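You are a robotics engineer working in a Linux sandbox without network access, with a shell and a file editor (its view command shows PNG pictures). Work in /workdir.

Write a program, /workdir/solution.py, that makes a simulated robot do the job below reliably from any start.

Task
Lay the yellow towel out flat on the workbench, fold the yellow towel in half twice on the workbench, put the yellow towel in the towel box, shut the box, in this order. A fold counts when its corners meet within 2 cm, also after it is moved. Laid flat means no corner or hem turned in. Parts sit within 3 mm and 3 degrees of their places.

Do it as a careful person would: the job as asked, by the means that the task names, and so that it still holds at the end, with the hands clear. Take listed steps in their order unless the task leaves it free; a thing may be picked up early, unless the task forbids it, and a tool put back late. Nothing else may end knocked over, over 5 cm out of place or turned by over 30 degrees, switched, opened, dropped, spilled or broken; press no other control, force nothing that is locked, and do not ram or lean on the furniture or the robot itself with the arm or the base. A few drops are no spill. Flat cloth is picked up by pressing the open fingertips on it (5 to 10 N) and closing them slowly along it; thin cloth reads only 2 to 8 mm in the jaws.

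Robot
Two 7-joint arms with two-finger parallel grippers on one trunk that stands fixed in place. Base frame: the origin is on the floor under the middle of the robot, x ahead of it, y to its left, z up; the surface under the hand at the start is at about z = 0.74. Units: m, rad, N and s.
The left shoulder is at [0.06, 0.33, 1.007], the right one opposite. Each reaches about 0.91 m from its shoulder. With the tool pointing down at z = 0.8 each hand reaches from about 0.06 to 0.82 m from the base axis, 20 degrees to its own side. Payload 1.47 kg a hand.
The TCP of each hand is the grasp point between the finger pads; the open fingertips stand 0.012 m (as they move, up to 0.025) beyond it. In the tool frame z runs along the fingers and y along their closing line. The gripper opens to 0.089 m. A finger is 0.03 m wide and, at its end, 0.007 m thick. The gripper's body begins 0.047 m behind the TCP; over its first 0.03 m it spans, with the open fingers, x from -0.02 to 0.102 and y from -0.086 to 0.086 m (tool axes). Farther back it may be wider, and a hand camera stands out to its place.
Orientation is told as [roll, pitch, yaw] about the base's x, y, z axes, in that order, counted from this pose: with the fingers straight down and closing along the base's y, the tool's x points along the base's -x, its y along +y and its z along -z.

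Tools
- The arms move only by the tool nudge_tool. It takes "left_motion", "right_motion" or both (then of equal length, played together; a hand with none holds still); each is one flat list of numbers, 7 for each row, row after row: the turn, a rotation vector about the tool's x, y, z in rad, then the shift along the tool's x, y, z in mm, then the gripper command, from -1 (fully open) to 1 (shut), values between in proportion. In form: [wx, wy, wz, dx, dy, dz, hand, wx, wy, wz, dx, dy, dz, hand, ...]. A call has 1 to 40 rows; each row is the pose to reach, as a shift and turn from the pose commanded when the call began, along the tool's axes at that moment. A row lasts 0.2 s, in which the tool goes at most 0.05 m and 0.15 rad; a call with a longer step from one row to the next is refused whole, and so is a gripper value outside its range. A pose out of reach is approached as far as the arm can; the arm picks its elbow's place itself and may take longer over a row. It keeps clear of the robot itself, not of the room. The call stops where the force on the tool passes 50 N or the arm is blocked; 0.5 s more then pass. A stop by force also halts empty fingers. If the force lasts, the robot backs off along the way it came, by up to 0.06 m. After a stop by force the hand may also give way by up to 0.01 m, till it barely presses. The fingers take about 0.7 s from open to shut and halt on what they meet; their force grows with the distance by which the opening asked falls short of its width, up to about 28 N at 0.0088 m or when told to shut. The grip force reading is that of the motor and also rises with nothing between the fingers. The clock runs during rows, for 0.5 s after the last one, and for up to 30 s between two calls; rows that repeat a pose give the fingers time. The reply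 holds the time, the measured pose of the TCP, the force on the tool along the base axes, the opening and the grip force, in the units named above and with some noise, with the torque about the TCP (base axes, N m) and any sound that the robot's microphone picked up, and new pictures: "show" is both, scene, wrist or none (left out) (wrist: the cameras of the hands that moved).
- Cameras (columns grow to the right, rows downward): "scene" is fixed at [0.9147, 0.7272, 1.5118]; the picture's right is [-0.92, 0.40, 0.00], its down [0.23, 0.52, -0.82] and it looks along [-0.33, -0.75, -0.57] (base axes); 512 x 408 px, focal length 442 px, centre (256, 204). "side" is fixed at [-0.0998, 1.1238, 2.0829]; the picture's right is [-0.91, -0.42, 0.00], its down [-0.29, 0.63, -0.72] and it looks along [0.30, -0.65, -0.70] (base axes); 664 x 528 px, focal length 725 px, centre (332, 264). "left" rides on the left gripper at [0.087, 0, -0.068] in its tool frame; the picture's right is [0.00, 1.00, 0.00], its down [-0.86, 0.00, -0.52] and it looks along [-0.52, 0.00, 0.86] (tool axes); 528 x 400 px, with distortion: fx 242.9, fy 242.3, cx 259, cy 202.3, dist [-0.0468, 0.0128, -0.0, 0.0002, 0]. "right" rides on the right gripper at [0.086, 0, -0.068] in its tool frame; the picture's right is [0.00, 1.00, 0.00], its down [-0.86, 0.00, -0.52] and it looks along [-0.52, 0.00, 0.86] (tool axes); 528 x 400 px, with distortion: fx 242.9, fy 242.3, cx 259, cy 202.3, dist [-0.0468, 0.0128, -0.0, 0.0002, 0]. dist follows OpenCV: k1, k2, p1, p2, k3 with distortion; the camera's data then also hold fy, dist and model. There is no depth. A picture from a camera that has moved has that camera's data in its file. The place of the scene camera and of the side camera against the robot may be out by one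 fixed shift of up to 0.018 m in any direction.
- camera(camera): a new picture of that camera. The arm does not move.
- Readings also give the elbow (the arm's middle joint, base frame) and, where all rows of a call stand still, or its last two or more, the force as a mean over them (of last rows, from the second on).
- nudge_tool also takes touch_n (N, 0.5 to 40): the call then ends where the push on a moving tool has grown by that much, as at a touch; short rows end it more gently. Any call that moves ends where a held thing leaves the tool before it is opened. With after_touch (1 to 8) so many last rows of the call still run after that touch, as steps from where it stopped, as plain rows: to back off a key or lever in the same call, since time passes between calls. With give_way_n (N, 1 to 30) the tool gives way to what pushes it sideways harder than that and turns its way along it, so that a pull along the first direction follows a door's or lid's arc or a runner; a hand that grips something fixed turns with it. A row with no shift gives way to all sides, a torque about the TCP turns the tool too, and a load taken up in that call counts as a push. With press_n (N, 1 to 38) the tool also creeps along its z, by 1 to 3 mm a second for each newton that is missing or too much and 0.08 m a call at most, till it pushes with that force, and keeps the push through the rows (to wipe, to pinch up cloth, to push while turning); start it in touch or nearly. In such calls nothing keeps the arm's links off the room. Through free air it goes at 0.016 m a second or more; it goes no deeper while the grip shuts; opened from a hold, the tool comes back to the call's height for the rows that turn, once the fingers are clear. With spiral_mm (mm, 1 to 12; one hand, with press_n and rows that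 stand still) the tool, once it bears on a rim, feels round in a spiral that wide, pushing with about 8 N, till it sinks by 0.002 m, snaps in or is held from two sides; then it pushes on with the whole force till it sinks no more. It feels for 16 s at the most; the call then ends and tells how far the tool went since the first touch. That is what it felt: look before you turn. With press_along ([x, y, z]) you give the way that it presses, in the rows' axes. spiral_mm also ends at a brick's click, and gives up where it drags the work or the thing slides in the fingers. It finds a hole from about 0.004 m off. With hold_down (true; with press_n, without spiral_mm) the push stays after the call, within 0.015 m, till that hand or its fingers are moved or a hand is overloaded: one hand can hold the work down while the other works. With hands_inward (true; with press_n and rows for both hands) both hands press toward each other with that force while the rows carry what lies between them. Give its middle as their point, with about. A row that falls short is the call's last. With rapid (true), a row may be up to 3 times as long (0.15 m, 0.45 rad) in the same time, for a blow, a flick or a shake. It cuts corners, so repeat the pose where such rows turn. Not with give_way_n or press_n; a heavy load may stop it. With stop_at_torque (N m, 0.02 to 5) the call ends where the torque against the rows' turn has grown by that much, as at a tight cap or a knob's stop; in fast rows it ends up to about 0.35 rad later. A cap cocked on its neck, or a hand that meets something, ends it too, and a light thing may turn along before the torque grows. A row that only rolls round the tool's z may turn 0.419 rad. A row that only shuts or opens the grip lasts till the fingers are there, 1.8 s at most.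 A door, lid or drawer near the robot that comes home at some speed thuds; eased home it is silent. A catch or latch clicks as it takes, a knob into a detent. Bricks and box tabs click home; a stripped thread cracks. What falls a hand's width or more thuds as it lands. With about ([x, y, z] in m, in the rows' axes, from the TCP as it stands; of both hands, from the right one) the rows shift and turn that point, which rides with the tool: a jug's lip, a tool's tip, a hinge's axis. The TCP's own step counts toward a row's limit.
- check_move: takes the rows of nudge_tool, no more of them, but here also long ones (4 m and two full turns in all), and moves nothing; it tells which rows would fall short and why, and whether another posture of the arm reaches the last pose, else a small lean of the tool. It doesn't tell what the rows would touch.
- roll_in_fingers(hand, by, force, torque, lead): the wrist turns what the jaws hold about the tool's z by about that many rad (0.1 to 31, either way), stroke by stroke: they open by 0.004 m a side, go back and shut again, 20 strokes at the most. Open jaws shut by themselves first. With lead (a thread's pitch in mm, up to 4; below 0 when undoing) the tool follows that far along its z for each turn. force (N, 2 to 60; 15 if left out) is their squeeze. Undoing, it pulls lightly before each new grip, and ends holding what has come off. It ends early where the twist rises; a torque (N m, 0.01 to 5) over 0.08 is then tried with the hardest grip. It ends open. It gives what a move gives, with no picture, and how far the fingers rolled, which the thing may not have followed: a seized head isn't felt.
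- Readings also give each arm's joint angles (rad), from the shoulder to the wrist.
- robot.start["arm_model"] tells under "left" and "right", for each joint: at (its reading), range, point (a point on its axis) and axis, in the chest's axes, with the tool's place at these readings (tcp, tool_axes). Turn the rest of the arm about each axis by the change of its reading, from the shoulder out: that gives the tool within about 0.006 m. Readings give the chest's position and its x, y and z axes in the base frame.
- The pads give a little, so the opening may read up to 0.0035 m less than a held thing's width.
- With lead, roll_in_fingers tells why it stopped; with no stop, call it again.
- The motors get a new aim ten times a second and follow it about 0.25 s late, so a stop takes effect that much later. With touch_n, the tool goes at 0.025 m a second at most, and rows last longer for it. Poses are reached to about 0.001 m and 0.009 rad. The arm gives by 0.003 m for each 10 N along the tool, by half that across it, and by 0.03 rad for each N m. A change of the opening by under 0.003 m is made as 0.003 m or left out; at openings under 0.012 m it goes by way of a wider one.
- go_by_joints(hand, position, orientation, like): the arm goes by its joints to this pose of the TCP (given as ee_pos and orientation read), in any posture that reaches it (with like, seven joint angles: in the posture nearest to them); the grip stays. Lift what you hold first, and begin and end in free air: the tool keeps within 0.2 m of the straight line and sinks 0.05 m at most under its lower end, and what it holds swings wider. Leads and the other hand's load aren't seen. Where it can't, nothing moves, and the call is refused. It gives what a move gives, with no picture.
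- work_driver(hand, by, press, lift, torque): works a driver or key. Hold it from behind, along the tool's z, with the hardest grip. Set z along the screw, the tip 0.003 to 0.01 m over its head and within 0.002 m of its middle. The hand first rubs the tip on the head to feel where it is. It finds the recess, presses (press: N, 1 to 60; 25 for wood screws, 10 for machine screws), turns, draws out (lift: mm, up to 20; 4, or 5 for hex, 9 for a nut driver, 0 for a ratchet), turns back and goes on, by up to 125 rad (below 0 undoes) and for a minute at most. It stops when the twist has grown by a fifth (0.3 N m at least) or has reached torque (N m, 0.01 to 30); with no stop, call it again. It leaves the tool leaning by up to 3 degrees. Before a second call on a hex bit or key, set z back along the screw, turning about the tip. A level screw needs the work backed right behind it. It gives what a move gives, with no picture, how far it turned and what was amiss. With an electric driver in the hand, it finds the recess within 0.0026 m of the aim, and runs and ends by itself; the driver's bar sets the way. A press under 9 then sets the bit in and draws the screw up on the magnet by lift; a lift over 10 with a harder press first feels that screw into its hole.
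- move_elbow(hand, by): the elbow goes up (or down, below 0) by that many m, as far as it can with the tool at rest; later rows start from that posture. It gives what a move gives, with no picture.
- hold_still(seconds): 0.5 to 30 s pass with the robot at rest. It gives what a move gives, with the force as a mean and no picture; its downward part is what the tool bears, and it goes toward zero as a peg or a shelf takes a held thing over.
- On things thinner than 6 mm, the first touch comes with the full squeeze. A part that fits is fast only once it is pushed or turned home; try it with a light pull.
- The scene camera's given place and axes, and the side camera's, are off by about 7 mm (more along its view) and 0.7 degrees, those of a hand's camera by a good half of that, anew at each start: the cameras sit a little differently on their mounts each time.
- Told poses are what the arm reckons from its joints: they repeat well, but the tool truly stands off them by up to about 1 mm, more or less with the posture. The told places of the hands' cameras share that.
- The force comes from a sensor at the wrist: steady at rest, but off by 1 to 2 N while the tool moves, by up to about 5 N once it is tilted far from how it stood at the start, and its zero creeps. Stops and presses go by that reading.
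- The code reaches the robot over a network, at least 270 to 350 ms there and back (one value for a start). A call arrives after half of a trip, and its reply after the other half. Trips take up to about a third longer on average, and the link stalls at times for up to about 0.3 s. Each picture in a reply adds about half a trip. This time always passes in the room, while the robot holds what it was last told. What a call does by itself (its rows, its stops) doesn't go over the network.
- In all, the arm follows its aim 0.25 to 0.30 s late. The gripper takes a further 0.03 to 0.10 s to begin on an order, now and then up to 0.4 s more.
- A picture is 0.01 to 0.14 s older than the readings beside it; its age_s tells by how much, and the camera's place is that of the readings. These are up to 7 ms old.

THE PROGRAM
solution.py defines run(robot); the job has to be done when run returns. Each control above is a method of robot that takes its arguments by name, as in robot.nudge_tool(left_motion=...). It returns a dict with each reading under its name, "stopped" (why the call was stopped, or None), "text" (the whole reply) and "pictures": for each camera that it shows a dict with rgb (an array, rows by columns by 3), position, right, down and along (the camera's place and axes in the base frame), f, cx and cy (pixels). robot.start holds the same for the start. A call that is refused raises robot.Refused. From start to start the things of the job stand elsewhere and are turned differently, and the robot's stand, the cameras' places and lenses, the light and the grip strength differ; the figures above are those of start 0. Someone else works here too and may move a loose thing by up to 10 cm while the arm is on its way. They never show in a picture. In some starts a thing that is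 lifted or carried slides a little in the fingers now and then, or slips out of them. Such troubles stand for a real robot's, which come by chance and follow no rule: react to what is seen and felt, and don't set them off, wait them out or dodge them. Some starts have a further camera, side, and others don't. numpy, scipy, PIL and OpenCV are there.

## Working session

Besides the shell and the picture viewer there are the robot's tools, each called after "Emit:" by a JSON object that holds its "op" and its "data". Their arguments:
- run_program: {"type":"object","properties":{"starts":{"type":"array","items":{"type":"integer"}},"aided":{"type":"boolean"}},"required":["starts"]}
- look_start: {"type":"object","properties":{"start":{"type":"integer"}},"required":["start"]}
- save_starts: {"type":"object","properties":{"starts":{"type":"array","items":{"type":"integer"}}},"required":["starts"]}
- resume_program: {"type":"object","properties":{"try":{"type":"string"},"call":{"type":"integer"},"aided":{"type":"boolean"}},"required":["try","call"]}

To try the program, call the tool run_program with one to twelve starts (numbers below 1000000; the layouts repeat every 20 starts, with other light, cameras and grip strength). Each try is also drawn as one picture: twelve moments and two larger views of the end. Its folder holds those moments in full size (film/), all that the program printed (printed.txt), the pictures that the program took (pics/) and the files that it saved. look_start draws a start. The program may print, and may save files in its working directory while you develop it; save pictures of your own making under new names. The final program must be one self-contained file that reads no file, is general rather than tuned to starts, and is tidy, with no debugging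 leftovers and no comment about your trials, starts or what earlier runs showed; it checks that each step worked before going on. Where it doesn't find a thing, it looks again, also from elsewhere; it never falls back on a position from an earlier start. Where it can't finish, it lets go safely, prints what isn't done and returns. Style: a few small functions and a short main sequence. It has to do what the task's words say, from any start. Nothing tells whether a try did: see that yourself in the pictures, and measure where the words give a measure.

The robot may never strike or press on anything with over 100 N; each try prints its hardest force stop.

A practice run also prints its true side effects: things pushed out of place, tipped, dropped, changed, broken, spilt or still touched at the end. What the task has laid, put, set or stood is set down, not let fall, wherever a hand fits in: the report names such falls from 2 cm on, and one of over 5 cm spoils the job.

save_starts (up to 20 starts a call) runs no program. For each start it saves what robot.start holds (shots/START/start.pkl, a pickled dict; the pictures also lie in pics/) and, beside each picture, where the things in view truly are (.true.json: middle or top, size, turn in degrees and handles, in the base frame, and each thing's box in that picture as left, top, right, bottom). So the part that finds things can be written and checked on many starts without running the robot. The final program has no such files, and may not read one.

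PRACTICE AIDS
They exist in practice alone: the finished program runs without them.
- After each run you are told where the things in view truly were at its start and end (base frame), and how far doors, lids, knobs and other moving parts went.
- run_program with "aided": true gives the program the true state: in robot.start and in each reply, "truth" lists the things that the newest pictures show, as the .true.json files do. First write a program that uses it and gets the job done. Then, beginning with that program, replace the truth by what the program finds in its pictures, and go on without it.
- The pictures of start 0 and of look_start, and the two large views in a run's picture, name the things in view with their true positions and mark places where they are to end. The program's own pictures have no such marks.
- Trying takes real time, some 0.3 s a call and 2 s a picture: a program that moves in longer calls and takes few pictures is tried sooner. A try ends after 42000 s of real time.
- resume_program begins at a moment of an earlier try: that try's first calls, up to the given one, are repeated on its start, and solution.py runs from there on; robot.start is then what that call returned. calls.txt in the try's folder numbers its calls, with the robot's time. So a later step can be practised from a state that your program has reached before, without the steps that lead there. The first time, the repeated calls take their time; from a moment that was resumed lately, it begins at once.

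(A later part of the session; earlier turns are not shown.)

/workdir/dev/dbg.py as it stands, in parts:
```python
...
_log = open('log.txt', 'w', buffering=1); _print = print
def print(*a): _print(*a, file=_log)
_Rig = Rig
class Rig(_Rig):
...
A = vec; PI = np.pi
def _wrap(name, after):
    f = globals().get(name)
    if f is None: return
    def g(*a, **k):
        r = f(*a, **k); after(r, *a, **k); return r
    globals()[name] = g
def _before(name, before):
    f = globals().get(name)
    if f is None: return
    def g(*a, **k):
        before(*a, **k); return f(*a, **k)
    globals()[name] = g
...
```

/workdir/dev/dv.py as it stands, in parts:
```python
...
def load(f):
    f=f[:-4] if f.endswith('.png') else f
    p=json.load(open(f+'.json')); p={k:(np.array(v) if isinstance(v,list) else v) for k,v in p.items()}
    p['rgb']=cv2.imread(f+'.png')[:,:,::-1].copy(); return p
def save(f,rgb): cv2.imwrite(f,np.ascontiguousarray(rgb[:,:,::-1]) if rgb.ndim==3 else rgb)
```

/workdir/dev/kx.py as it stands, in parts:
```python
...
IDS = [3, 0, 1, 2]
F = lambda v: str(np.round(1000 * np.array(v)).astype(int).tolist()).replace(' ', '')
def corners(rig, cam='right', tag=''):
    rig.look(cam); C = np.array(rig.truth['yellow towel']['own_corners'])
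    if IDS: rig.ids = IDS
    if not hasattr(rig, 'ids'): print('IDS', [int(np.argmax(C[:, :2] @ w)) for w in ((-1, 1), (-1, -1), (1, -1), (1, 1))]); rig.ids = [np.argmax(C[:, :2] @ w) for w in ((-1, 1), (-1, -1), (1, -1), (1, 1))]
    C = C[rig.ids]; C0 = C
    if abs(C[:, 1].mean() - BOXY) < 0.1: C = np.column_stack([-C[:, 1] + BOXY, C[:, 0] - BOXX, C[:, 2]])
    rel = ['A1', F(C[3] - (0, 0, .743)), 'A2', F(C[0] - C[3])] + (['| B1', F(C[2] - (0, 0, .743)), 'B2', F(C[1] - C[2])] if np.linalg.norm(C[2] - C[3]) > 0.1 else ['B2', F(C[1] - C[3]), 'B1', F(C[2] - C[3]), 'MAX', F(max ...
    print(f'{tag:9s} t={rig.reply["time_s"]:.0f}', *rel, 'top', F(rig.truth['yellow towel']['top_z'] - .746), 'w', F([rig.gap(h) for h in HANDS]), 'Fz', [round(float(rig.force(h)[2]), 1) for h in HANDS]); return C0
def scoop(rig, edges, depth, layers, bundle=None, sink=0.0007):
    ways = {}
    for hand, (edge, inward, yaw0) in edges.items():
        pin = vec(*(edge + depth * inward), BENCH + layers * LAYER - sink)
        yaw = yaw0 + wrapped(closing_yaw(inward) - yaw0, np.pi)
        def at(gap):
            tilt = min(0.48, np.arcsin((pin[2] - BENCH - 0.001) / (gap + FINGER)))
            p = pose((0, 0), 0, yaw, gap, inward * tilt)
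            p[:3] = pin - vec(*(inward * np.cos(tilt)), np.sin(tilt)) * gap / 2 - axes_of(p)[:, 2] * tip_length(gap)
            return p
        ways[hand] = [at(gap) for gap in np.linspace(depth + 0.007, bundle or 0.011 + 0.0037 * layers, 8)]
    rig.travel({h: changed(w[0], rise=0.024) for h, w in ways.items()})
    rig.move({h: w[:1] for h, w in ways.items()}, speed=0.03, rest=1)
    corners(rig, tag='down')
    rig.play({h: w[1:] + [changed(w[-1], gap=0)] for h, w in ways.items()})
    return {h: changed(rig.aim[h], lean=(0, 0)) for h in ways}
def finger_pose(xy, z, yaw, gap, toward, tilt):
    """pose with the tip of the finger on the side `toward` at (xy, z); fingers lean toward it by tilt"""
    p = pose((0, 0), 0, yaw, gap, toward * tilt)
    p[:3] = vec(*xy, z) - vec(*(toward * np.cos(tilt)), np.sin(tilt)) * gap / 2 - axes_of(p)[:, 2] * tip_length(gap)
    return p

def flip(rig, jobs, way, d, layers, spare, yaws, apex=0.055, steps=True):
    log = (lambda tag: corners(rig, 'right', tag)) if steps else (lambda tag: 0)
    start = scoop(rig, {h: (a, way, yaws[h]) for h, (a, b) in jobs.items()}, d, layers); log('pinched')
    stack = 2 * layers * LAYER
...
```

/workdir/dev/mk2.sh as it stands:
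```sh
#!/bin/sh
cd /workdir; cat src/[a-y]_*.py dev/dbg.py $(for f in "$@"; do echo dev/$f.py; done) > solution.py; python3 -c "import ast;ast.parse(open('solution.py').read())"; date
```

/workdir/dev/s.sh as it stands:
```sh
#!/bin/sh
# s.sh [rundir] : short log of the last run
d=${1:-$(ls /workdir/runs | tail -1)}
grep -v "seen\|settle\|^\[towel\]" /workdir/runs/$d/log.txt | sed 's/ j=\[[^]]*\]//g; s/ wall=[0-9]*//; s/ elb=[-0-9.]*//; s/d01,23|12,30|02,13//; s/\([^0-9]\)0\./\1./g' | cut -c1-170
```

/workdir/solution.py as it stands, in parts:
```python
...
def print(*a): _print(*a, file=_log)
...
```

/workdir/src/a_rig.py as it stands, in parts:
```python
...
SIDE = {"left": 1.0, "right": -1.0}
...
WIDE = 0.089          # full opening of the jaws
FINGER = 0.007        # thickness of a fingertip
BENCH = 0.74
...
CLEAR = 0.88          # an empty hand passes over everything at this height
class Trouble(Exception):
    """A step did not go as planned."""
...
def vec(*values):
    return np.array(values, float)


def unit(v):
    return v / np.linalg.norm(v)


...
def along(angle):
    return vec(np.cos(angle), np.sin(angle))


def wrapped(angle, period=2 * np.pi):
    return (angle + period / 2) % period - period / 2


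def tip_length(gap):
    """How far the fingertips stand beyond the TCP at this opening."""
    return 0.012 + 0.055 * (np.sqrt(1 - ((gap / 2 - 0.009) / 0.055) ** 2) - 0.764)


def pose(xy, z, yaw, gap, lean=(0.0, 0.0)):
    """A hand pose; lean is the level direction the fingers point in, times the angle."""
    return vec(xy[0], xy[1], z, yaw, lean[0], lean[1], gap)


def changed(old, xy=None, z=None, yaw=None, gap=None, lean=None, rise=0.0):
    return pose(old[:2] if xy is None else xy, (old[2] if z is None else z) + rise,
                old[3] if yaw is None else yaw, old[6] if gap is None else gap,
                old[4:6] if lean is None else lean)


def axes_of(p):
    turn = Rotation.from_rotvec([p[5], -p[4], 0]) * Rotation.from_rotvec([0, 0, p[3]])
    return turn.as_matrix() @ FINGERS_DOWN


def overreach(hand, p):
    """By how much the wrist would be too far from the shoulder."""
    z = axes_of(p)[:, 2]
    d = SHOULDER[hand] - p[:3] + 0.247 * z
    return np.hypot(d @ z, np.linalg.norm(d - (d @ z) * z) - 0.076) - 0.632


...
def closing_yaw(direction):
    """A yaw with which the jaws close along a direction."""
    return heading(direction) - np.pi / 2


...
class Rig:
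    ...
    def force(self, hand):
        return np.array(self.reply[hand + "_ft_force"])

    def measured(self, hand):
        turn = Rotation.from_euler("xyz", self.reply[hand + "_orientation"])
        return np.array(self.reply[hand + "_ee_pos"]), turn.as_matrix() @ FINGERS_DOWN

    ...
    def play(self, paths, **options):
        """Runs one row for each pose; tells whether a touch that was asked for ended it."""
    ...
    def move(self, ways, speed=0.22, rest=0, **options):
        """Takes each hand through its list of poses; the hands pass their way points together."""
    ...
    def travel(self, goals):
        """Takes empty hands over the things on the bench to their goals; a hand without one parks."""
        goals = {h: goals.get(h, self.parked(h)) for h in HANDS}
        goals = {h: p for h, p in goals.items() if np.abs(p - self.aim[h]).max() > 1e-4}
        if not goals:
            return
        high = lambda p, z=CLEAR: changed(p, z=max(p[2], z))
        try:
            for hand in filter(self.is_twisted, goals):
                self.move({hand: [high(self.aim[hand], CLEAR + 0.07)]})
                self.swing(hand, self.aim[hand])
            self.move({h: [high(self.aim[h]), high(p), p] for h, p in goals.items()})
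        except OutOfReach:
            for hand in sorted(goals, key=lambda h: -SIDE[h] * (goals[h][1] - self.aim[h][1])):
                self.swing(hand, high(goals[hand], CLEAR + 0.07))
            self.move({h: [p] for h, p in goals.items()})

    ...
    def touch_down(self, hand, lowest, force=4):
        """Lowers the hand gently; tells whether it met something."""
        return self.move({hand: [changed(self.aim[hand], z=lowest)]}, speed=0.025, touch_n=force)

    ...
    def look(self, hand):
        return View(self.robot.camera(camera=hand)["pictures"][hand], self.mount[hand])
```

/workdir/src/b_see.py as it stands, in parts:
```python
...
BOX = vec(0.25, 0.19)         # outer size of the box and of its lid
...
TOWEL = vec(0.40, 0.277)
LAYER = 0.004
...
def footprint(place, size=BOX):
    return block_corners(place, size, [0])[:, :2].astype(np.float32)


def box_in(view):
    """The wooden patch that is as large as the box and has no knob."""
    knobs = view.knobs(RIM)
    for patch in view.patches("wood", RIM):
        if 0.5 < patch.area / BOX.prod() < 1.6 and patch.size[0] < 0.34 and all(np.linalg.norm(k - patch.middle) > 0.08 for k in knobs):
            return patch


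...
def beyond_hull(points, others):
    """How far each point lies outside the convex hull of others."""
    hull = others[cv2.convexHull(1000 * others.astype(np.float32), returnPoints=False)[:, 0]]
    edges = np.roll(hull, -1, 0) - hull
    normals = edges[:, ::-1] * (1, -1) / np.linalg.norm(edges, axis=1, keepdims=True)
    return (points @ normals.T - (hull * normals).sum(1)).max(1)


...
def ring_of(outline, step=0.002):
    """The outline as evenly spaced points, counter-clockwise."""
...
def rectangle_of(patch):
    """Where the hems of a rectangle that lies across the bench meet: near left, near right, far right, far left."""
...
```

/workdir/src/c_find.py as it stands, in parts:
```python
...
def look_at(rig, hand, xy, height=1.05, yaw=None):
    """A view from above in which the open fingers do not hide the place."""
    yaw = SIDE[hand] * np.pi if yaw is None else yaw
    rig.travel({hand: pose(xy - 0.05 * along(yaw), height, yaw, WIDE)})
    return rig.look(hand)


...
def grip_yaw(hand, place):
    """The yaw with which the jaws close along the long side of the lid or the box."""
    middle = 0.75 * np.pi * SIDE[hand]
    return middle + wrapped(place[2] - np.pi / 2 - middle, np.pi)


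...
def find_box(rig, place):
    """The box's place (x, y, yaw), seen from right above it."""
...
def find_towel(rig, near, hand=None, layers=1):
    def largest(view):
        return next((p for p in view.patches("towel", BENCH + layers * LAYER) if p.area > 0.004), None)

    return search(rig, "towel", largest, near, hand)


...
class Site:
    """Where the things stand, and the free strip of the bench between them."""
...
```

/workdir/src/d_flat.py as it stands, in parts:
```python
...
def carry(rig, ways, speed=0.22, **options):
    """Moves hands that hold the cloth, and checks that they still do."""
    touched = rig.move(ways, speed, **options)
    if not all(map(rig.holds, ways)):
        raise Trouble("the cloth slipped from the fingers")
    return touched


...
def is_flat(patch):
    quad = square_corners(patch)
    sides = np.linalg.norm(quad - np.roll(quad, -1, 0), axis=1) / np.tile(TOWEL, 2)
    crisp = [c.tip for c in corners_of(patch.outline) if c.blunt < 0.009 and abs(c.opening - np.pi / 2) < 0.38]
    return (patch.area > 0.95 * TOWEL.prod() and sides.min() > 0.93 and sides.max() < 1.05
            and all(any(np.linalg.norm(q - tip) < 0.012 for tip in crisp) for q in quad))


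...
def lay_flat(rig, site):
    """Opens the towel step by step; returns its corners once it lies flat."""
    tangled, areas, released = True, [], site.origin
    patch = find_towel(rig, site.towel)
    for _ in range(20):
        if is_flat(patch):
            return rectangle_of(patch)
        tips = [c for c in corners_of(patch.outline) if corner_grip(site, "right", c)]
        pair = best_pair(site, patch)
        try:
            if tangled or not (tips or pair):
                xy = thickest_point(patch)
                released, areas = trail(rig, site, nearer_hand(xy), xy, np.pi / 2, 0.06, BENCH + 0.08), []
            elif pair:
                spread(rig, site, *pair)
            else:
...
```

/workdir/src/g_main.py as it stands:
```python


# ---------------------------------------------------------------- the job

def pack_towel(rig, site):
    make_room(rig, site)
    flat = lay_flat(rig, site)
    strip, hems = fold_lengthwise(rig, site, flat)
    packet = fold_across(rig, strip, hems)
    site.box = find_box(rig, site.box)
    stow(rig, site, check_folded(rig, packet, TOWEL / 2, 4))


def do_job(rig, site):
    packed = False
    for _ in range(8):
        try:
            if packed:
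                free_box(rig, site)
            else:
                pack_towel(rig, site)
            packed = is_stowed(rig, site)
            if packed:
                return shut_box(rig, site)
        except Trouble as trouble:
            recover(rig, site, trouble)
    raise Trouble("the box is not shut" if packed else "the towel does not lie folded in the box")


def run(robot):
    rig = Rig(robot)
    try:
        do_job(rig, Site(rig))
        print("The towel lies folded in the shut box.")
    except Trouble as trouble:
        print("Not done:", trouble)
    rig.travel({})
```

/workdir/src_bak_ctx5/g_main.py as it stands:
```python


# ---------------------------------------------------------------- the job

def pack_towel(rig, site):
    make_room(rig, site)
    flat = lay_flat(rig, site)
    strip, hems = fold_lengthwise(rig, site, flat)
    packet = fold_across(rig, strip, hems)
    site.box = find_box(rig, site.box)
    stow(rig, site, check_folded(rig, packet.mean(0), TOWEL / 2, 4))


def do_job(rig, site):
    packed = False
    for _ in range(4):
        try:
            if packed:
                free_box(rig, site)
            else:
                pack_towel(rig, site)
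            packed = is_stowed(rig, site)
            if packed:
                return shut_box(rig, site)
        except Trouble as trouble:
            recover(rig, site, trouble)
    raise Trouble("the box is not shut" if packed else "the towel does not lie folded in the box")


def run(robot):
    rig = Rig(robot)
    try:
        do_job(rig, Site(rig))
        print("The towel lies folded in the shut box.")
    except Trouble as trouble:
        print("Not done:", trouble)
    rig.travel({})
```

```bash
cd /workdir && sed -n '1106,1140p' runs/031_start1/solution.py; for r in 031 032 035; do echo "## $r"; sh dev/s.sh ${r}_start1 | grep -v '^\[carried\|^\[edge\|^    true\|^==\|quad'; done; python3 - <<'E'
import glob,json
S=set()
for f in sorted(glob.glob('/workdir/shots/*/pics/*scene*.true.json')):
    t=json.load(open(f)); t=t if isinstance(t,list) else t.get('things',t)
    d={x['name']:x for x in t}
    print(f.split('/')[3], {k[:14]:[round(v,3) for v in (x.get('centre') or x.get('top') or x.get('middle'))[:2]] for k,x in d.items() if 'box' in k}, end=' | ')
E
```

```text
    """pose with the tip of the finger on the side `toward` at (xy, z); fingers lean toward it by tilt"""
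    p = pose((0, 0), 0, yaw, gap, toward * tilt)
    p[:3] = vec(*xy, z) - vec(*(toward * np.cos(tilt)), np.sin(tilt)) * gap / 2 - axes_of(p)[:, 2] * tip_length(gap)
    return p
def run(robot):
    rig = Rig(robot); rig.aside['right'] = -0.55
    C = corners(rig); X = A(1, 0); Y = A(0, 1); d = 0.032; shear = .009
    near = {'left': C[0, :2] - 0.02 * Y, 'right': C[1, :2] + 0.02 * Y}; far = {'left': C[3, :2] + (shear - 0.022) * Y, 'right': C[2, :2] + (shear + 0.022) * Y}
    start = scoop(rig, {h: (near[h], X, SIDE[h] * PI / 2) for h in HANDS}, d, 1)
    corners(rig, 'right', 'pinched')
    pin = {h: far[h] - (d + 0.008) * X for h in HANDS}
    at = lambda h, dx, z, gap: finger_pose(pin[h] + dx * X, BENCH + z, start[h][3], gap, -X, 0)
    end = {h: at(h, 0, 0.020, 0) for h in HANDS}
    arc = ((0.06, 0.03), (0.3, 0.055), (0.75, 0.045), (0.97, 0.015), (1, 0))
    for i, (s, r) in enumerate(arc):
        carry(rig, {h: [changed(start[h] + (end[h] - start[h]) * s, rise=r)] for h in HANDS}, 0.15); corners(rig, "right", f"arc{i}")
    rig.move({h: [at(h, 0, 0.008, 0)] for h in HANDS}, speed=0.04); corners(rig, 'right', 'pinned')
    rig.play({h: [at(h, -0.003, 0.008, g) for g in np.linspace(0.008, 0.045, 5)] for h in HANDS}); corners(rig, 'right', 'open')
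    rig.move({h: [at(h, -0.008, 0.028, 0.045)] for h in HANDS}, speed=0.06); corners(rig, 'right', 'raised')
    rig.move({h: [at(h, 0.01, 0.026, 0.045), at(h, 0.024, 0.016, 0.045)] for h in HANDS}, speed=0.06); corners(rig, 'right', 'wiped')
    rig.move({h: [at(h, 0.026, 0.008, 0.045)] for h in HANDS}, speed=0.06); corners(rig, 'right', 'pat')
    look_at(rig, 'right', A(.5, -.16)); corners(rig, tag='fold1')
## 031
          t=150 A1 [578,48,0] A2 [-270,-20,16] | B1 [582,-352,0] B2 [-274,4,5] top 13 w [89,89] Fz [.0, .1]
down      t=158 A1 [578,48,0] A2 [-273,-20,6] | B1 [582,-352,0] B2 [-274,4,3] top 6 w [39,39] Fz [3.8, 1.7]
pinched   t=166 A1 [576,49,0] A2 [-244,-21,6] | B1 [582,-352,0] B2 [-249,5,0] top 17 w [7,6] Fz [2.3, 3.6]
arc0      t=168 A1 [575,48,0] A2 [-233,-18,36] | B1 [581,-352,0] B2 [-239,5,30] top 47 w [6,6] Fz [-.2, .0]
arc1      t=171 A1 [576,48,0] A2 [-185,-13,65] | B1 [581,-352,0] B2 [-189,7,59] top 76 w [6,5] Fz [.1, .0]
arc2      t=173 A1 [578,48,0] A2 [-93,-1,63] | B1 [581,-352,0] B2 [-93,12,57] top 73 w [6,5] Fz [.1, .0]
arc3      t=175 A1 [578,48,0] A2 [-49,4,37] | B1 [581,-352,0] B2 [-47,13,30] top 47 w [6,5] Fz [.0, .0]
arc4      t=177 A1 [579,48,0] A2 [-42,6,22] | B1 [580,-351,0] B2 [-40,12,16] top 33 w [6,5] Fz [.0, -.1]
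pinned    t=179 A1 [578,48,0] A2 [-40,7,12] | B1 [576,-351,0] B2 [-35,12,5] top 22 w [6,5] Fz [1.9, 3.3]
open      t=181 A1 [578,47,0] A2 [-8,0,21] | B1 [577,-351,0] B2 [-4,3,15] top 20 w [46,45] Fz [2.0, .9]
raised    t=183 A1 [578,47,0] A2 [-5,1,17] | B1 [577,-351,0] B2 [-2,4,14] top 20 w [45,45] Fz [-.2, -.1]
wiped     t=186 A1 [578,47,0] A2 [-5,1,16] | B1 [577,-351,0] B2 [-2,4,14] top 20 w [45,45] Fz [.0, -.3]
pat       t=187 A1 [578,46,0] A2 [-1,1,5] | B1 [577,-351,-1] B2 [0,4,5] top 20 w [45,45] Fz [1.1, 1.6]
fold1     t=192 A1 [578,47,0] A2 [-3,1,13] | B1 [577,-351,0] B2 [0,4,12] top 20 w [89,89] Fz [.1, .0]
## 032
          t=193 A1 [578,47,0] A2 [-3,1,13] | B1 [577,-351,0] B2 [0,4,12] top 20 w [89,89] Fz [.1, .0]
down      t=199 A1 [578,47,0] A2 [-3,1,13] | B1 [577,-351,0] B2 [0,4,11] top 20 w [89,52] Fz [.0, 1.2]
pinched   t=203 A1 [578,44,0] A2 [-3,0,14] | B1 [561,-347,0] B2 [11,15,39] top 36 w [89,7] Fz [.3, 5.5]
over      t=208 A1 [579,45,0] A2 [-3,0,12] B2 [-2,-46,62] B1 [-11,-81,23] MAX 82 top 59 w [89,7] Fz [.1, .9]
pinned    t=210 A1 [578,45,0] A2 [-3,0,11] B2 [-4,-42,56] B1 [-11,-78,23] MAX 79 top 53 w [89,7] Fz [.1, 4.8]
open      t=212 A1 [577,41,0] A2 [-2,1,6] B2 [-4,0,12] B1 [-14,-68,38] MAX 70 top 35 w [89,59] Fz [.3, 3.3]
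pat       t=215 A1 [577,44,0] A2 [-2,0,7] B2 [-1,-1,14] B1 [-1,-12,25] MAX 12 top 30 w [89,59] Fz [.1, 3.4]
fold2     t=220 A1 [577,44,0] A2 [-2,0,6] B2 [0,-1,13] B1 [1,-13,23] MAX 13 top 30 w [89,89] Fz [.4, -.1]
## 035
          t=221 A1 [577,44,0] A2 [-2,0,6] B2 [0,-1,13] B1 [1,-13,23] MAX 13 top 30 w [89,89] Fz [.4, .0]
   !! 220.9 taken
[after] t=220.9 | l [.38,.62,1.02] w=.0887 | r [.567,-.052,1.001] w=.0887
   swing left [ .3799  .6201  1.0201  3.1472 -.002   .002   .0887]
[swung] t=225.8 | l [.38,.62,1.02] w=.0887
   swing right [ .5666 -.0515  1.0006 -3.1452  .002  -.007   .0887]
[swung] t=230.3 | r [.567,-.051,1.001] w=.0887
down      t=235 A1 [577,44,0] A2 [-2,0,6] B2 [0,-1,15] B1 [1,-13,24] MAX 13 top 30 w [89,72] Fz [-.1, 2.6]
pinched   t=239 A1 [556,23,0] A2 [-2,4,4] B2 [23,-16,55] B1 [17,-37,63] MAX 45 top 60 w [89,15] Fz [.0, 3.7]
hang      t=242 A1 [563,-68,213] A2 [-8,4,10] B2 [12,-50,46] B1 [6,-62,44] MAX 67 top 256 w [89,14] Fz [.1, -.6]
comb      t=250 A1 [50,-25,71] A2 [0,-4,12] B2 [4,-39,52] B1 [0,-49,52] MAX 49 top 120 w [89,14] Fz [.4, .0]
in        t=253 A1 [52,56,23] A2 [-1,-2,13] B2 [3,-36,53] B1 [-1,-47,53] MAX 47 top 73 w [89,14] Fz [.2, .0]
pinned    t=255 A1 [49,62,15] A2 [2,-5,13] B2 [5,-39,55] B1 [2,-50,54] MAX 50 top 67 w [89,14] Fz [.2, 4.5]
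open      t=258 A1 [59,79,5] A2 [-4,15,4] B2 [2,6,13] B1 [2,0,23] MAX 16 top 37 w [89,66] Fz [.0, 3.3]
up        t=261 A1 [59,80,5] A2 [-4,14,4] B2 [3,5,14] B1 [2,-1,23] MAX 16 top 37 w [89,66] Fz [.2, .0]
pat       t=264 A1 [60,82,5] A2 [-5,15,5] B2 [1,6,16] B1 [-1,1,25] MAX 16 top 32 w [89,10] Fz [.0, 1.7]
stowed    t=269 A1 [60,82,5] A2 [-5,15,4] B2 [1,6,14] B1 [1,0,23] MAX 16 top 35 w [89,89] Fz [.0, .1]
probe .002 9/.4
probe .007 5/1.7
probe .012 9/1.6
probe .018 14/1.9
probe .03 17/1.4
probed    t=292 A1 [61,82,4] A2 [-5,16,2] B2 [2,7,10] B1 [2,2,13] MAX 17 top 33 w [89,3] Fz [-.4, 1.4]
0 {'towel box': [0.467, -0.585], 'towel box lid': [0.425, 0.177]} | 1 {'towel box': [0.417, -0.535], 'towel box lid': [0.366, 0.204]} | 10 {'towel box': [0.517, -0.535], 'towel box lid': [0.436, 0.186]} | 11 {'towel box': [0.417, -0.435], 'towel box lid': [0.339, 0.215]} | 12 {'towel box': [0.517, -0.485], 'towel box lid': [0.471, 0.198]} | 13 {'towel box': [0.417, -0.535], 'towel box lid': [0.346, 0.171]} | 14 {'towel box': [0.467, -0.585], 'towel box lid': [0.377, 0.119]} | 15 {'towel box': [0.517, -0.485], 'towel box lid': [0.423, 0.242]} | 16 {'towel box': [0.417, -0.535], 'towel box lid': [0.37, 0.198]} | 17 {'towel box': [0.467, -0.635], 'towel box lid': [0.422, 0.105]} | 18 {'towel box': [0.467, -0.585], 'towel box lid': [0.415, 0.118]} | 19 {'towel box': [0.417, -0.535], 'towel box lid': [0.374, 0.197]} | 2 {'towel box': [0.417, -0.535], 'towel box lid': [0.359, 0.148]} | 3 {'towel box': [0.467, -0.535], 'towel box lid': [0.397, 0.168]} | 4 {'towel box': [0.467, -0.585], 'towel box lid': [0.42, 0.114]} | 5 {'towel box': [0.467, -0.435], 'towel box lid': [0.413, 0.275]} | 6 {'towel box': [0.467, -0.485], 'towel box lid': [0.395, 0.24]} | 7 {'towel box': [0.467, -0.485], 'towel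 box lid': [0.405, 0.227]} | 8 {'towel box': [0.417, -0.535], 'towel box lid': [0.379, 0.177]} | 9 {'towel box': [0.417, -0.535], 'towel box lid': [0.344, 0.198]} | 
```

```bash
cd /workdir && cp src/e_fold.py dev/old_e_fold.txt && cat > src/e_fold.py <<'E'


# ---------------------------------------------------------------- folding

def finger_at(xy, height, yaw, gap, side, tilt=0.0):
    """The pose that puts the tip of the finger on one side at a height over the bench, leaning to that side."""
    p = pose((0, 0), 0, yaw, gap, side * tilt)
    p[:3] = vec(*xy, BENCH + height) - vec(*(side * np.cos(tilt)), np.sin(tilt)) * gap / 2 - axes_of(p)[:, 2] * tip_length(gap)
    return p


def yaw_near(yaw, closing):
    return yaw + wrapped(closing_yaw(closing) - yaw, np.pi)


def bulge_at(patch, point, outward):
    """How far the outline stands beyond a point, within a finger's width."""
    out, aside = ((ring_of(patch.outline) - point) @ np.array([outward, (-outward[1], outward[0])]).T).T
    return out[abs(aside) < 0.018].max(initial=-0.01)


def scooping(edge, inward, yaw, depth, layers):
    """The poses in which the inner finger pins the layers while the outer one gathers them from the bench."""
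    height = layers * LAYER - 0.0007
    return [finger_at(edge + depth * inward, height, yaw, gap, inward, min(0.48, np.arcsin((height - 0.001) / (gap + FINGER))))
            for gap in np.linspace(depth + 0.006, 0.011 + 0.0037 * layers, 8)]


def scoop(rig, ways):
    """Takes hold of an edge; returns the poses of the hands, set upright."""
    rig.travel({h: changed(way[0], rise=0.024) for h, way in ways.items()})
    rig.move({h: way[:1] for h, way in ways.items()}, speed=0.03, rest=1)
    rig.play({h: way[1:] + [changed(way[-1], gap=0)] for h, way in ways.items()})
    if not all(map(rig.holds, ways)):
        raise Trouble("the fingers found no cloth")
    return {h: changed(rig.aim[h], lean=(0, 0)) for h in ways}


def stroking(edge, outward, yaw, length, height):
    """The poses in which shut fingers stroke a turned-up edge outward and pat it down."""
    course = ((-1, length + 0.005), (-1, 0.022), (-0.6, 0.018), (-0.25, 0.008), (-0.2, 0), (-0.2, 0.03))
    return [finger_at(edge + (share * length - 0.011) * outward, height + rise, yaw, 0.004, -outward) for share, rise in course]


def lay_down(rig, ends, way, depth, height):
    """Pins the held cloth with the trailing finger, lets its gathered edge unroll to each hand's (edge, yaw) and smooths it."""
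    def at(hand, shift, rise, gap):
        edge, yaw = ends[hand]
        return finger_at(edge + (shift - depth) * way, height + rise, yaw, gap, -way)

    wide = min(depth + 0.012, 0.066)
    carry(rig, {h: [at(h, -0.002, 0, 0)] for h in ends}, 0.04)
    rig.play({h: [at(h, -0.006, 0, gap) for gap in np.linspace(rig.gap(h) + 0.004, wide, 6)] for h in ends})
    rig.move({h: [at(h, -0.008, depth + 0.005, wide)] for h in ends}, speed=0.08)
    rig.move({h: stroking(edge, way, yaw, depth + 0.008, height) for h, (edge, yaw) in ends.items()}, speed=0.07)


def turn_over(rig, patch, jobs, way, depth, layers):
    """Scoops up an edge and takes it in a low arc onto the opposite one; a hand's job is (point, its place, yaw)."""
    ways, ends, height = {}, {}, 2 * layers * LAYER
    for hand, (point, place, yaw) in jobs.items():
        bulge, yaw = bulge_at(patch, point, -way), yaw_near(yaw, way)
        ways[hand] = scooping(point - bulge * way, way, yaw, depth, layers)
        ends[hand] = place + (bulge - 0.006) * way, yaw
    starts = scoop(rig, ways)
    stops = {h: finger_at(edge - (depth + 0.002) * way, height + 0.012, yaw, 0, -way) for h, (edge, yaw) in ends.items()}
    apex = 0.04 + 0.015 * layers
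    arc = ((0.06, 0.03), (0.3, apex), (0.75, 0.8 * apex), (0.97, 0.015), (1, 0))
    carry(rig, {h: [changed(starts[h] + share * (stops[h] - starts[h]), rise=rise) for share, rise in arc] for h in jobs}, 0.15)
    lay_down(rig, ends, way, depth, height)


def check_folded(rig, near, size, layers):
    """The folded towel, if it has the size it should have."""
    patch = find_towel(rig, near, "right", layers)
    if (patch.size > size + 0.03).any() or (patch.size < size - 0.02).any() or patch.area < 0.88 * patch.size.prod():
        raise Trouble("the layers of the fold do not meet")
    return patch


def smooth_corners(rig, patch):
    """Strokes down the two corners by which the towel was laid."""
    quad = rectangle_of(patch)
    ways = {}
    for hand, corner, beside, beyond in (("left", *quad[[0, 1, 3]]), ("right", *quad[[1, 0, 2]])):
        outward = unit(unit(corner - beside) + unit(corner - beyond))
        ways[hand] = stroking(corner - 0.006 * outward, outward, yaw_near(SIDE[hand] * 0.75 * np.pi, outward), 0.045, LAYER)
    rig.travel({h: way[0] for h, way in ways.items()})
    rig.move(ways, speed=0.07)
    patch = find_towel(rig, patch.middle, "right")
    if not is_flat(patch):
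        raise Trouble("the towel no longer lies flat")
    return patch


def fold_lengthwise(rig, patch):
    """Both hands turn the near hem over onto the far one."""
    near_left, near_right, far_right, far_left = rectangle_of(patch)
    across = unit(near_left + far_left - near_right - far_right)
    jobs = {"left": (near_left - 0.021 * across, far_left - 0.021 * across, np.pi / 2),
            "right": (near_right + 0.021 * across, far_right + 0.025 * across, -np.pi / 2)}
    ahead = vec(across[1], -across[0])
    turn_over(rig, patch, jobs, ahead, 0.034, 1)
    return check_folded(rig, patch.middle + ahead * TOWEL[1] / 4, TOWEL * (1, 0.5), 2)


def fold_across(rig, patch):
    """The right hand turns the right end of the folded strip over onto its left end; returns where the packet lies."""
    right, left = rectangle_of(patch)[2:]
    across = unit(left - right)
    from_hem = 0.06 * vec(-across[1], across[0])
    turn_over(rig, patch, {"right": (right + from_hem, left + from_hem, -np.pi)}, across, 0.046, 2)
    return patch.middle + across * TOWEL[0] / 4


# ---------------------------------------------------------------- into the box

FLOOR = 0.005         # height of the box's floor over the bench
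PACKET_GRIP = 0.067   # the lowest of four layers is only caught by a scoop this deep


def packet_scooping(patch):
    """The poses that scoop up the open end of the packet, and the direction in which that end points."""
    right, left = rectangle_of(patch)[2:]
    across = unit(left - right)
    point = left + 0.06 * vec(-across[1], across[0])
    return scooping(point + bulge_at(patch, point, across) * across, -across, yaw_near(-np.pi, across), PACKET_GRIP, 4), across


def draw_near(rig, patch):
    """Presses on the packet and slides it toward the right arm."""
    start, shift = patch.middle - (0, 0.015), vec(0, -0.1)
    rig.travel({"right": pose(start, BENCH + 0.045 + tip_length(0.07), -np.pi, 0.07)})
    rig.touch_down("right", BENCH + 0.008 + tip_length(0.07), 3)
    rig.move({"right": [changed(rig.aim["right"], xy=start + shift)]}, speed=0.06, rest=1)
    return check_folded(rig, patch.middle + shift, TOWEL / 2, 4)


def stow(rig, site, patch):
    """Carries the packet by its open end, which keeps the corners together, and draws it over the rim into the box."""
    if max(overreach("right", p) for p in packet_scooping(patch)[0]) > 0:
        patch = draw_near(rig, patch)
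    way, across = packet_scooping(patch)
    held = scoop(rig, {"right": way})["right"]
    carry(rig, {"right": [changed(held, xy=held[:2] - shift * across, z=z) for shift, z in ((0.02, 0.82), (0.1, 0.92), (0.1, 0.98))]}, 0.15)
    ahead, yaw = along(site.box[2]), site.box[2] - 1.5 * np.pi
    middle = site.box[:2] + 0.008 * along(yaw + np.pi)
    course = [finger_at(middle + x * ahead, FLOOR + height, yaw, 0, -ahead)
              for x, height in ((-0.15, 0.22), (-0.14, 0.17), (-0.1, 0.11), (-0.05, 0.075), (0.01, 0.045), (0.031, 0.028))]
    carry(rig, {"right": course[:1]}, 0.18, rest=2)
    carry(rig, {"right": course[1:]}, 0.1)
    lay_down(rig, {"right": (middle + 0.1 * ahead, yaw)}, ahead, PACKET_GRIP, FLOOR + 4 * LAYER)


def outer_corner(rig, box, rough):
    """Where the outermost edges of the packet in the box meet, seen from right above."""
    yaw, frame = box[2] - 1.5 * np.pi, np.array([along(box[2]), along(box[2] - np.pi / 2)])
    rig.travel({"right": pose(rough - 0.09 * frame[1], 0.94, yaw, WIDE)})
    patches = rig.look("right").patches("towel", BENCH + FLOOR + 2 * LAYER)
    points = np.vstack([ring_of(p.outline) - rough for p in patches] + [[1, 1]]) @ frame.T
    points = points[(abs(points) < 0.04).all(1)]
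    if not len(points):
        raise Trouble("the corners of the packet are not seen")
    return rough + points.max(0) @ frame


def thickness_to(rig, limit, outward, floor):
    """Feels how high the cloth lies beyond a line through limit."""
    at = lambda height: finger_at(limit + FINGER * outward, floor + height, yaw_near(-1.5 * np.pi, outward), 0.003, -outward)
    rig.travel({"right": at(0.03)})
    rig.touch_down("right", at(0.002)[2], 2)
    return rig.measured("right")[0][2] - at(0)[2]


def is_stowed(rig, site):
    """Whether a packet of the right size lies within the box's walls, with all four layers reaching into its corner."""
    box = site.box = find_box(rig, site.box)
    patches = look_at(rig, "right", box[:2], 1.0, grip_yaw("right", box)).patches("towel", BENCH + 0.022)
    if not patches or beyond_hull(patches[0].outline, footprint(box, BOX - 0.01)).max() > 0.004 or abs(patches[0].size - TOWEL / 2).max() > 0.03:
        return False
    outward = along(box[2] - np.pi / 4)
    corner = outer_corner(rig, box, max(patches[0].outline, key=lambda xy: xy @ outward))
    return thickness_to(rig, corner - 0.02 * outward, outward, FLOOR) > 3.2 * LAYER
E
python3 - <<'E'
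import re
p='/workdir/src/d_flat.py'; s=open(p).read()
s=s.replace('"""Opens the towel step by step; returns its corners once it lies flat."""','"""Opens the towel step by step, till it lies flat."""').replace("            return rectangle_of(patch)\n","            return patch\n")
open(p,'w').write(s)
p='/workdir/src/g_main.py'; s=open(p).read()
s=s.replace('''    flat = lay_flat(rig, site)
    strip, hems = fold_lengthwise(rig, site, flat)
    packet = fold_across(rig, strip, hems)
''','''    flat = smooth_corners(rig, lay_flat(rig, site))
    packet = fold_across(rig, fold_lengthwise(rig, flat))
''')
open(p,'w').write(s)
p='/workdir/src/a_rig.py'; s=open(p).read()
s=s.replace('''                self.move({hand: [high(self.aim[hand], CLEAR + 0.07)]})
''','''                self.move({hand: [high(self.aim[hand], CLEAR + 0.07)]}, rest=1)
''')
open(p,'w').write(s)
E
python3 - <<'E'
import numpy as np
print(np.round([np.cos(-1.5*np.pi+np.pi),np.sin(-1.5*np.pi+np.pi)],3))
E
```

```text
[ 0. -1.]
```

```bash
cd /workdir && grep -h "mount\|site" runs/025_start1/log.txt | head -3; grep -h "^    box" runs/025_start1/log.txt | head -2; python3 - <<'E'
p='/workdir/dev/dbg.py'; s=open(p).read()
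s+='''
F = lambda v: str(np.round(1000 * np.array(v)).astype(int).tolist()).replace(' ', '')
def corners(rig, tag, ident=False):
    t = rig.truth.get('yellow towel')
    if not t: return
    C = np.array(t['own_corners'])
    if ident or not hasattr(rig, 'ids'): rig.ids = [np.argmax(C[:, :2] @ w) for w in ((-1, 1), (-1, -1), (1, -1), (1, 1))]
    C = C[rig.ids]
    if tag == 'flat':
        ac = unit((C[0] + C[3] - C[1] - C[2])[:2])
        print('@flat shear', F([(C[0] - C[3])[:2] @ ac, (C[1] - C[2])[:2] @ ac]), 'z', F(C[:, 2] - .743), 'yaw', round(np.degrees(np.arctan2(*ac)), 1), 'open', t['lies_open'], 'top', F(t['top_z'] - .746)); return
    if tag.startswith('box'): C = np.column_stack([-C[:, 1], C[:, 0], C[:, 2]])
    rel = ['A2', F(C[0] - C[3])] + (['B2-B1', F(C[1] - C[2])] if np.linalg.norm(C[2] - C[3]) > 0.15 else ['B2', F(C[1] - C[3]), 'B1', F(C[2] - C[3]), 'MAX', F(max(np.linalg.norm((a - b)[:2]) for a in C for b in C))])
    print(f'@{tag:6s}', *rel, 'zA1', F(C[3, 2] - .743), 'top', F(t['top_z'] - .746), f't={rig.reply["time_s"]:.0f}')
_before('smooth_corners', lambda rig, *a: corners(rig, 'flat', True))
_before('fold_lengthwise', lambda rig, *a: corners(rig, 'flat', True))
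_find = find_towel
def find_towel(rig, near, hand=None, layers=1):
    p = _find(rig, near, hand, layers)
    if layers > 1: corners(rig, f'fold{layers // 2}'); print('@  size', F(p.size), f'fill {p.area / p.size.prod():.3f}')
    return p
_wrap('scoop', lambda r, rig, ways: print('@  jaws', F([rig.gap(h) for h in ways])))
_before('lay_down', lambda rig, ends, *a: print('@  jaws end', F([rig.gap(h) for h in ends])))
_before('draw_near', lambda *a: print('@draw_near'))
_wrap('bulge_at', lambda r, *a: print('    bulge', F(r)))
_wrap('thickness_to', lambda r, rig, *a: print('@  felt', F(r), f'{rig.force("right")[2]:.1f} N'))
_wrap('find_box', lambda r, rig, *a: rig.truth.get('yellow towel') and np.linalg.norm(np.mean(rig.truth['yellow towel']['own_corners'], 0)[:2] - r[:2]) < 0.17 and corners(rig, 'box'))
def _oc(r, rig, box, rough):
    t = rig.truth.get('yellow towel')
    if t:
        fr = np.array([along(box[2]), along(box[2] - np.pi / 2)])
        print('@  corner in box', F(fr @ (r - box[:2])), 'insets', F((r - np.array(t['own_corners'])[rig.ids][[3, 0, 1, 2], :2]) @ fr.T))
_wrap('outer_corner', _oc)
'''
open(p,'w').write(s)
E
```

```text
    mount [ 0.0036  0.0032  0.0025  0.0001 -0.003  -0.0048] [ 0.4179 -0.5354 -0.006 ] 0.9955595026642984
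    site 0.3 -0.43966562 0.067116395 -0.162883620262146
    box [ 0.4153 -0.5433 -0.005 ] true {'centre': [0.417, -0.535, 0.767], 'yaw': -90.0, 'tilt': 0}
    box [ 0.4169 -0.5372 -0.0072] true {'centre': [0.417, -0.535, 0.767], 'yaw': -90.0, 'tilt': 0}
```

```bash
cd /workdir && cat > dev/m1.py <<'E'
def probes(rig, site):
    box = site.box; outward = along(box[2] - PI / 4); c = rig.last_corner
    for s in (0.012, 0.016, 0.026): print('@  s', F(s), end=''); thickness_to(rig, c - s * outward, outward, FLOOR)
_wrap('outer_corner', lambda r, rig, *a: setattr(rig, 'last_corner', r))
def run(robot):
    rig = Rig(robot); rig.aside['right'] = -0.535; rig.mount['right'] = A(0.0036, 0.0032, 0.0025, 0.0001, -0.003, -0.0048)
    site = Site.__new__(Site); site.box = A(0.4179, -0.5354, -0.006); site.near = 0.3
    flat = smooth_corners(rig, find_towel(rig, A(.45, -.16), 'right'))
    packet = fold_across(rig, fold_lengthwise(rig, flat))
    stow(rig, site, check_folded(rig, packet, TOWEL / 2, 4))
    is_stowed(rig, site); probes(rig, site)
E
sed -i 's/^def print(\*a): _print(\*a, file=_log)/def print(*a, **k): _print(*a, file=_log, **k)/' dev/dbg.py; sh dev/mk2.sh m1
```

```text
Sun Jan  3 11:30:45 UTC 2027
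```

Emit:
{"op": "resume_program", "data": {"try": "025_start1", "call": 62, "aided": true}}

```text
start 1: the program ran to its end; ended at 299 s after 56 calls; force stops 0; side effects: blot towel is still touched; picture: runs/036_start1/film.png
truly, at the start (base frame, m): yellow towel middle [0.69, 0.242, 0.762], its own corners [[0.717, 0.187, 0.76], [0.795, 0.307, 0.796], [0.594, 0.331, 0.776], [0.592, 0.151, 0.747]], 33% lying open; workbench top [0.597, -0.195, 0.74], turned -90.0 degrees; towel box top [0.417, -0.535, 0.745], turned -90.0 degrees; towel box lid middle [0.366, 0.204, 0.757], turned 8.0 degrees; drip tray middle [0.69, 0.238, 0.754], turned -90.0 degrees; towel box middle [0.417, -0.535, 0.767], turned -90.0 degrees
truly, at the end (base frame, m): yellow towel middle [0.417, -0.538, 0.757], its own corners [[0.518, -0.596, 0.753], [0.509, -0.594, 0.756], [0.507, -0.599, 0.747], [0.519, -0.585, 0.747]], 26% lying open; workbench top [0.597, -0.195, 0.74], turned -90.0 degrees; towel box top [0.417, -0.535, 0.745], turned -90.0 degrees; towel box lid middle [0.366, 0.204, 0.757], turned 8.0 degrees; towel box middle [0.417, -0.535, 0.767], turned -90.0 degrees
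```

```bash
cd /workdir && d=$(ls runs | tail -1); echo $d; grep "^@\|!!\|bulge\|stowed\|swing" runs/$d/log.txt
```

```text
036_start1
   swing left [0.3788 0.6199 1.0234 3.1452 0.002  0.002  0.0887]
   swing right [ 0.5208 -0.1625  1.0505 -3.1432 -0.002  -0.005   0.0887]
@flat shear [-19,5] z [16,5,0,0] yaw -0.3 open 1.0 top 13
@flat shear [-13,7] z [12,4,0,0] yaw -0.6 open 1.0 top 9
    bulge -2
    bulge 0
@  jaws [6,6]
@  jaws end [6,6]
@fold1  A2 [-2,0,6] B2-B1 [-1,4,12] zA1 0 top 17 t=206
@  size [405,153] fill 0.885
    bulge -3
@  jaws [13]
@  jaws end [12]
@fold2  A2 [-2,0,6] B2 [2,-4,14] B1 [0,-15,23] MAX 15 zA1 0 top 37 t=231
@  size [206,151] fill 0.909
    bulge 9
    bulge 9
@  jaws [14]
@  jaws end [12]
   swing right [ 0.4939 -0.5439  0.95   -4.7184 -0.      0.      0.004 ]
@box    A2 [-15,11,0] B2 [-3,8,22] B1 [-9,-2,31] MAX 19 zA1 5 top 33 t=272
@  corner in box [102,66] insets [[11,4],[0,19],[3,7],[13,13]]
@  felt 12 1.4 N
== stowed False
@  s 12@  felt 10 -0.1 N
@  s 16@  felt 10 1.1 N
@  s 26@  felt 15 1.6 N
```

```bash
cd /workdir && ls runs/036_start1/pics | tr '\n' ' '; python3 - <<'E'
from PIL import Image
import glob
fs=sorted(glob.glob('/workdir/runs/036_start1/pics/*right.png'))[-6:]
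W=Image.new('RGB',(528*3,800))
for i,f in enumerate(fs): W.paste(Image.open(f),(528*(i%3),400*(i//3)))
W.save('/workdir/v/m.png')
E
```

```text
084_right.json 084_right.png 091_right.json 091_right.png 096_right.json 096_right.png 109_right.json 109_right.png 121_right.json 121_right.png 138_right.json 138_right.png 140_right.json 140_right.png 142_right.json 142_right.png 
```

View /workdir/v/m.png

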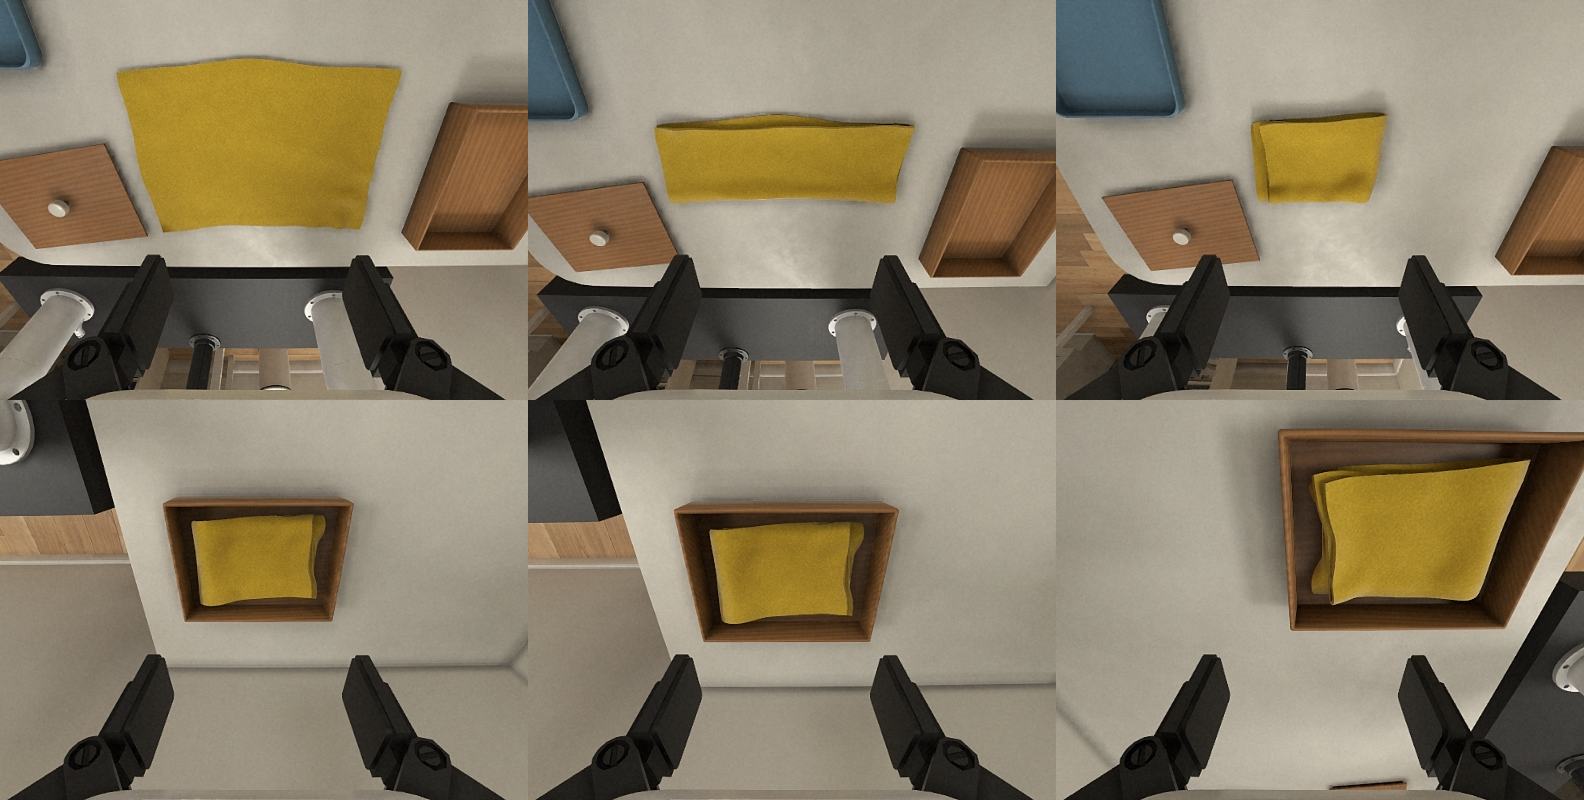

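```bash
cd /workdir
sed -i 's/patch.area < 0.88 \* patch.size.prod()/patch.area < 0.8 * patch.size.prod()/' src/e_fold.py; tail -32 runs/036_start1/calls.txt | cut -c1-110; grep "quad" runs/036_start1/log.txt | tail -1
```

```text
87 220.8 s nudge_tool
88 223.0 s nudge_tool
89 224.7 s nudge_tool
90 228.4 s nudge_tool
91 230.9 s nudge_tool
92 231.3 s camera
93 234.0 s nudge_tool
94 236.1 s nudge_tool
95 240.0 s nudge_tool
96 243.1 s nudge_tool
97 247.4 s nudge_tool
98 251.7 s nudge_tool
99 253.1 s nudge_tool
100 255.2 s nudge_tool
101 257.1 s nudge_tool
102 261.8 s nudge_tool
103 263.9 s nudge_tool
104 266.3 s go_by_joints
105 272.2 s nudge_tool
106 272.6 s camera
107 274.1 s nudge_tool
108 274.5 s camera
109 280.6 s nudge_tool
110 281.0 s camera
111 284.0 s nudge_tool
112 286.1 s nudge_tool
113 288.2 s nudge_tool
114 290.4 s nudge_tool
115 292.7 s nudge_tool
116 294.8 s nudge_tool
117 297.0 s nudge_tool
118 299.0 s nudge_tool
    quad [[0.437,0.054],[0.44,-0.144],[0.594,-0.15],[0.578,0.048]]
```

```bash
cd /workdir && cat > dev/m2.py <<'E'
def setup(robot):
    rig = Rig(robot); rig.aside['right'] = -0.535; rig.mount['right'] = A(0.0036, 0.0032, 0.0025, 0.0001, -0.003, -0.0048); rig.ids = [3, 0, 1, 2]
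    site = Site.__new__(Site); site.box = A(0.4179, -0.5354, -0.006); site.near = 0.3
    return rig, site
def log(rig, tag):
    rig.look('right'); print('@ A1', F(rig.truth['yellow towel']['own_corners'][2]), f'{rig.force("right")[2]:.1f}N', end=' '); corners(rig, tag)
def side_look(rig):
    C = np.array(rig.truth['yellow towel']['own_corners']); x, y = C[:, 0].max(), C[:, 1].max()
    rig.travel({'right': pose(A(x + 0.035, y - 0.04), 0.785, -PI, WIDE, (-0.1, 0))}); rig.look('right')
def run(robot):
    rig, site = setup(robot); t = robot.start['time_s']; print('t', t, time.strftime('%X'))
    if t < 240:
        p = find_towel(rig, A(.51, -.05), 'right', 4); side_look(rig)
        way, across = packet_scooping(p); held = scoop(rig, {'right': way})['right']; log(rig, 'pinched')
        carry(rig, {"right": [changed(held, xy=held[:2] - shift * across, z=z) for shift, z in ((0.02, 0.82), (0.06, 0.87), (0.0, 0.82), (-0.03, 0.795))]}, 0.15)
        lay_down(rig, {'right': (held[:2] + 0.09 * across, held[3])}, across, PACKET_GRIP, 4 * LAYER); log(rig, 'laid'); side_look(rig)
    else:
        X = along(site.box[2]); yaw = site.box[2] - 1.5 * PI; mid = site.box[:2] + 0.008 * along(yaw + PI)
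        at = lambda x, h, gap: finger_at(mid + x * X, FLOOR + h, yaw, gap, -X)
        log(rig, 'box0')
        for x, g in ((.029, .026), (.027, .04), (.027, .053), (.027, .066), (.015, .066), (.005, .066)):
            rig.move({'right': [at(x, .016, g)]}, speed=0.05, rest=1); log(rig, f'box{g}')
    print(time.strftime('%X'))
E
sh dev/mk2.sh m2
```

```text
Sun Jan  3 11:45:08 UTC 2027
```

Emit:
{"op": "resume_program", "data": {"try": "036_start1", "call": 92, "aided": true}}

```text
start 1: the program ran to its end; ended at 264 s after 16 calls; force stops 0; side effects: none; picture: runs/037_start1/film.png
truly, at the start (base frame, m): yellow towel middle [0.69, 0.242, 0.762], its own corners [[0.717, 0.187, 0.76], [0.795, 0.307, 0.796], [0.594, 0.331, 0.776], [0.592, 0.151, 0.747]], 33% lying open; workbench top [0.597, -0.195, 0.74], turned -90.0 degrees; towel box top [0.417, -0.535, 0.745], turned -90.0 degrees; towel box lid middle [0.366, 0.204, 0.757], turned 8.0 degrees; drip tray middle [0.69, 0.238, 0.754], turned -90.0 degrees; towel box middle [0.417, -0.535, 0.767], turned -90.0 degrees
truly, at the end (base frame, m): yellow towel middle [0.512, -0.01, 0.753], its own corners [[0.567, 0.089, 0.76], [0.561, 0.08, 0.768], [0.568, 0.09, 0.743], [0.563, 0.099, 0.747]], 27% lying open; workbench top [0.597, -0.195, 0.74], turned -90.0 degrees; towel box top [0.417, -0.535, 0.745], turned -90.0 degrees; towel box lid middle [0.366, 0.204, 0.757], turned 8.0 degrees; drip tray middle [0.69, 0.238, 0.754], turned -90.0 degrees
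```

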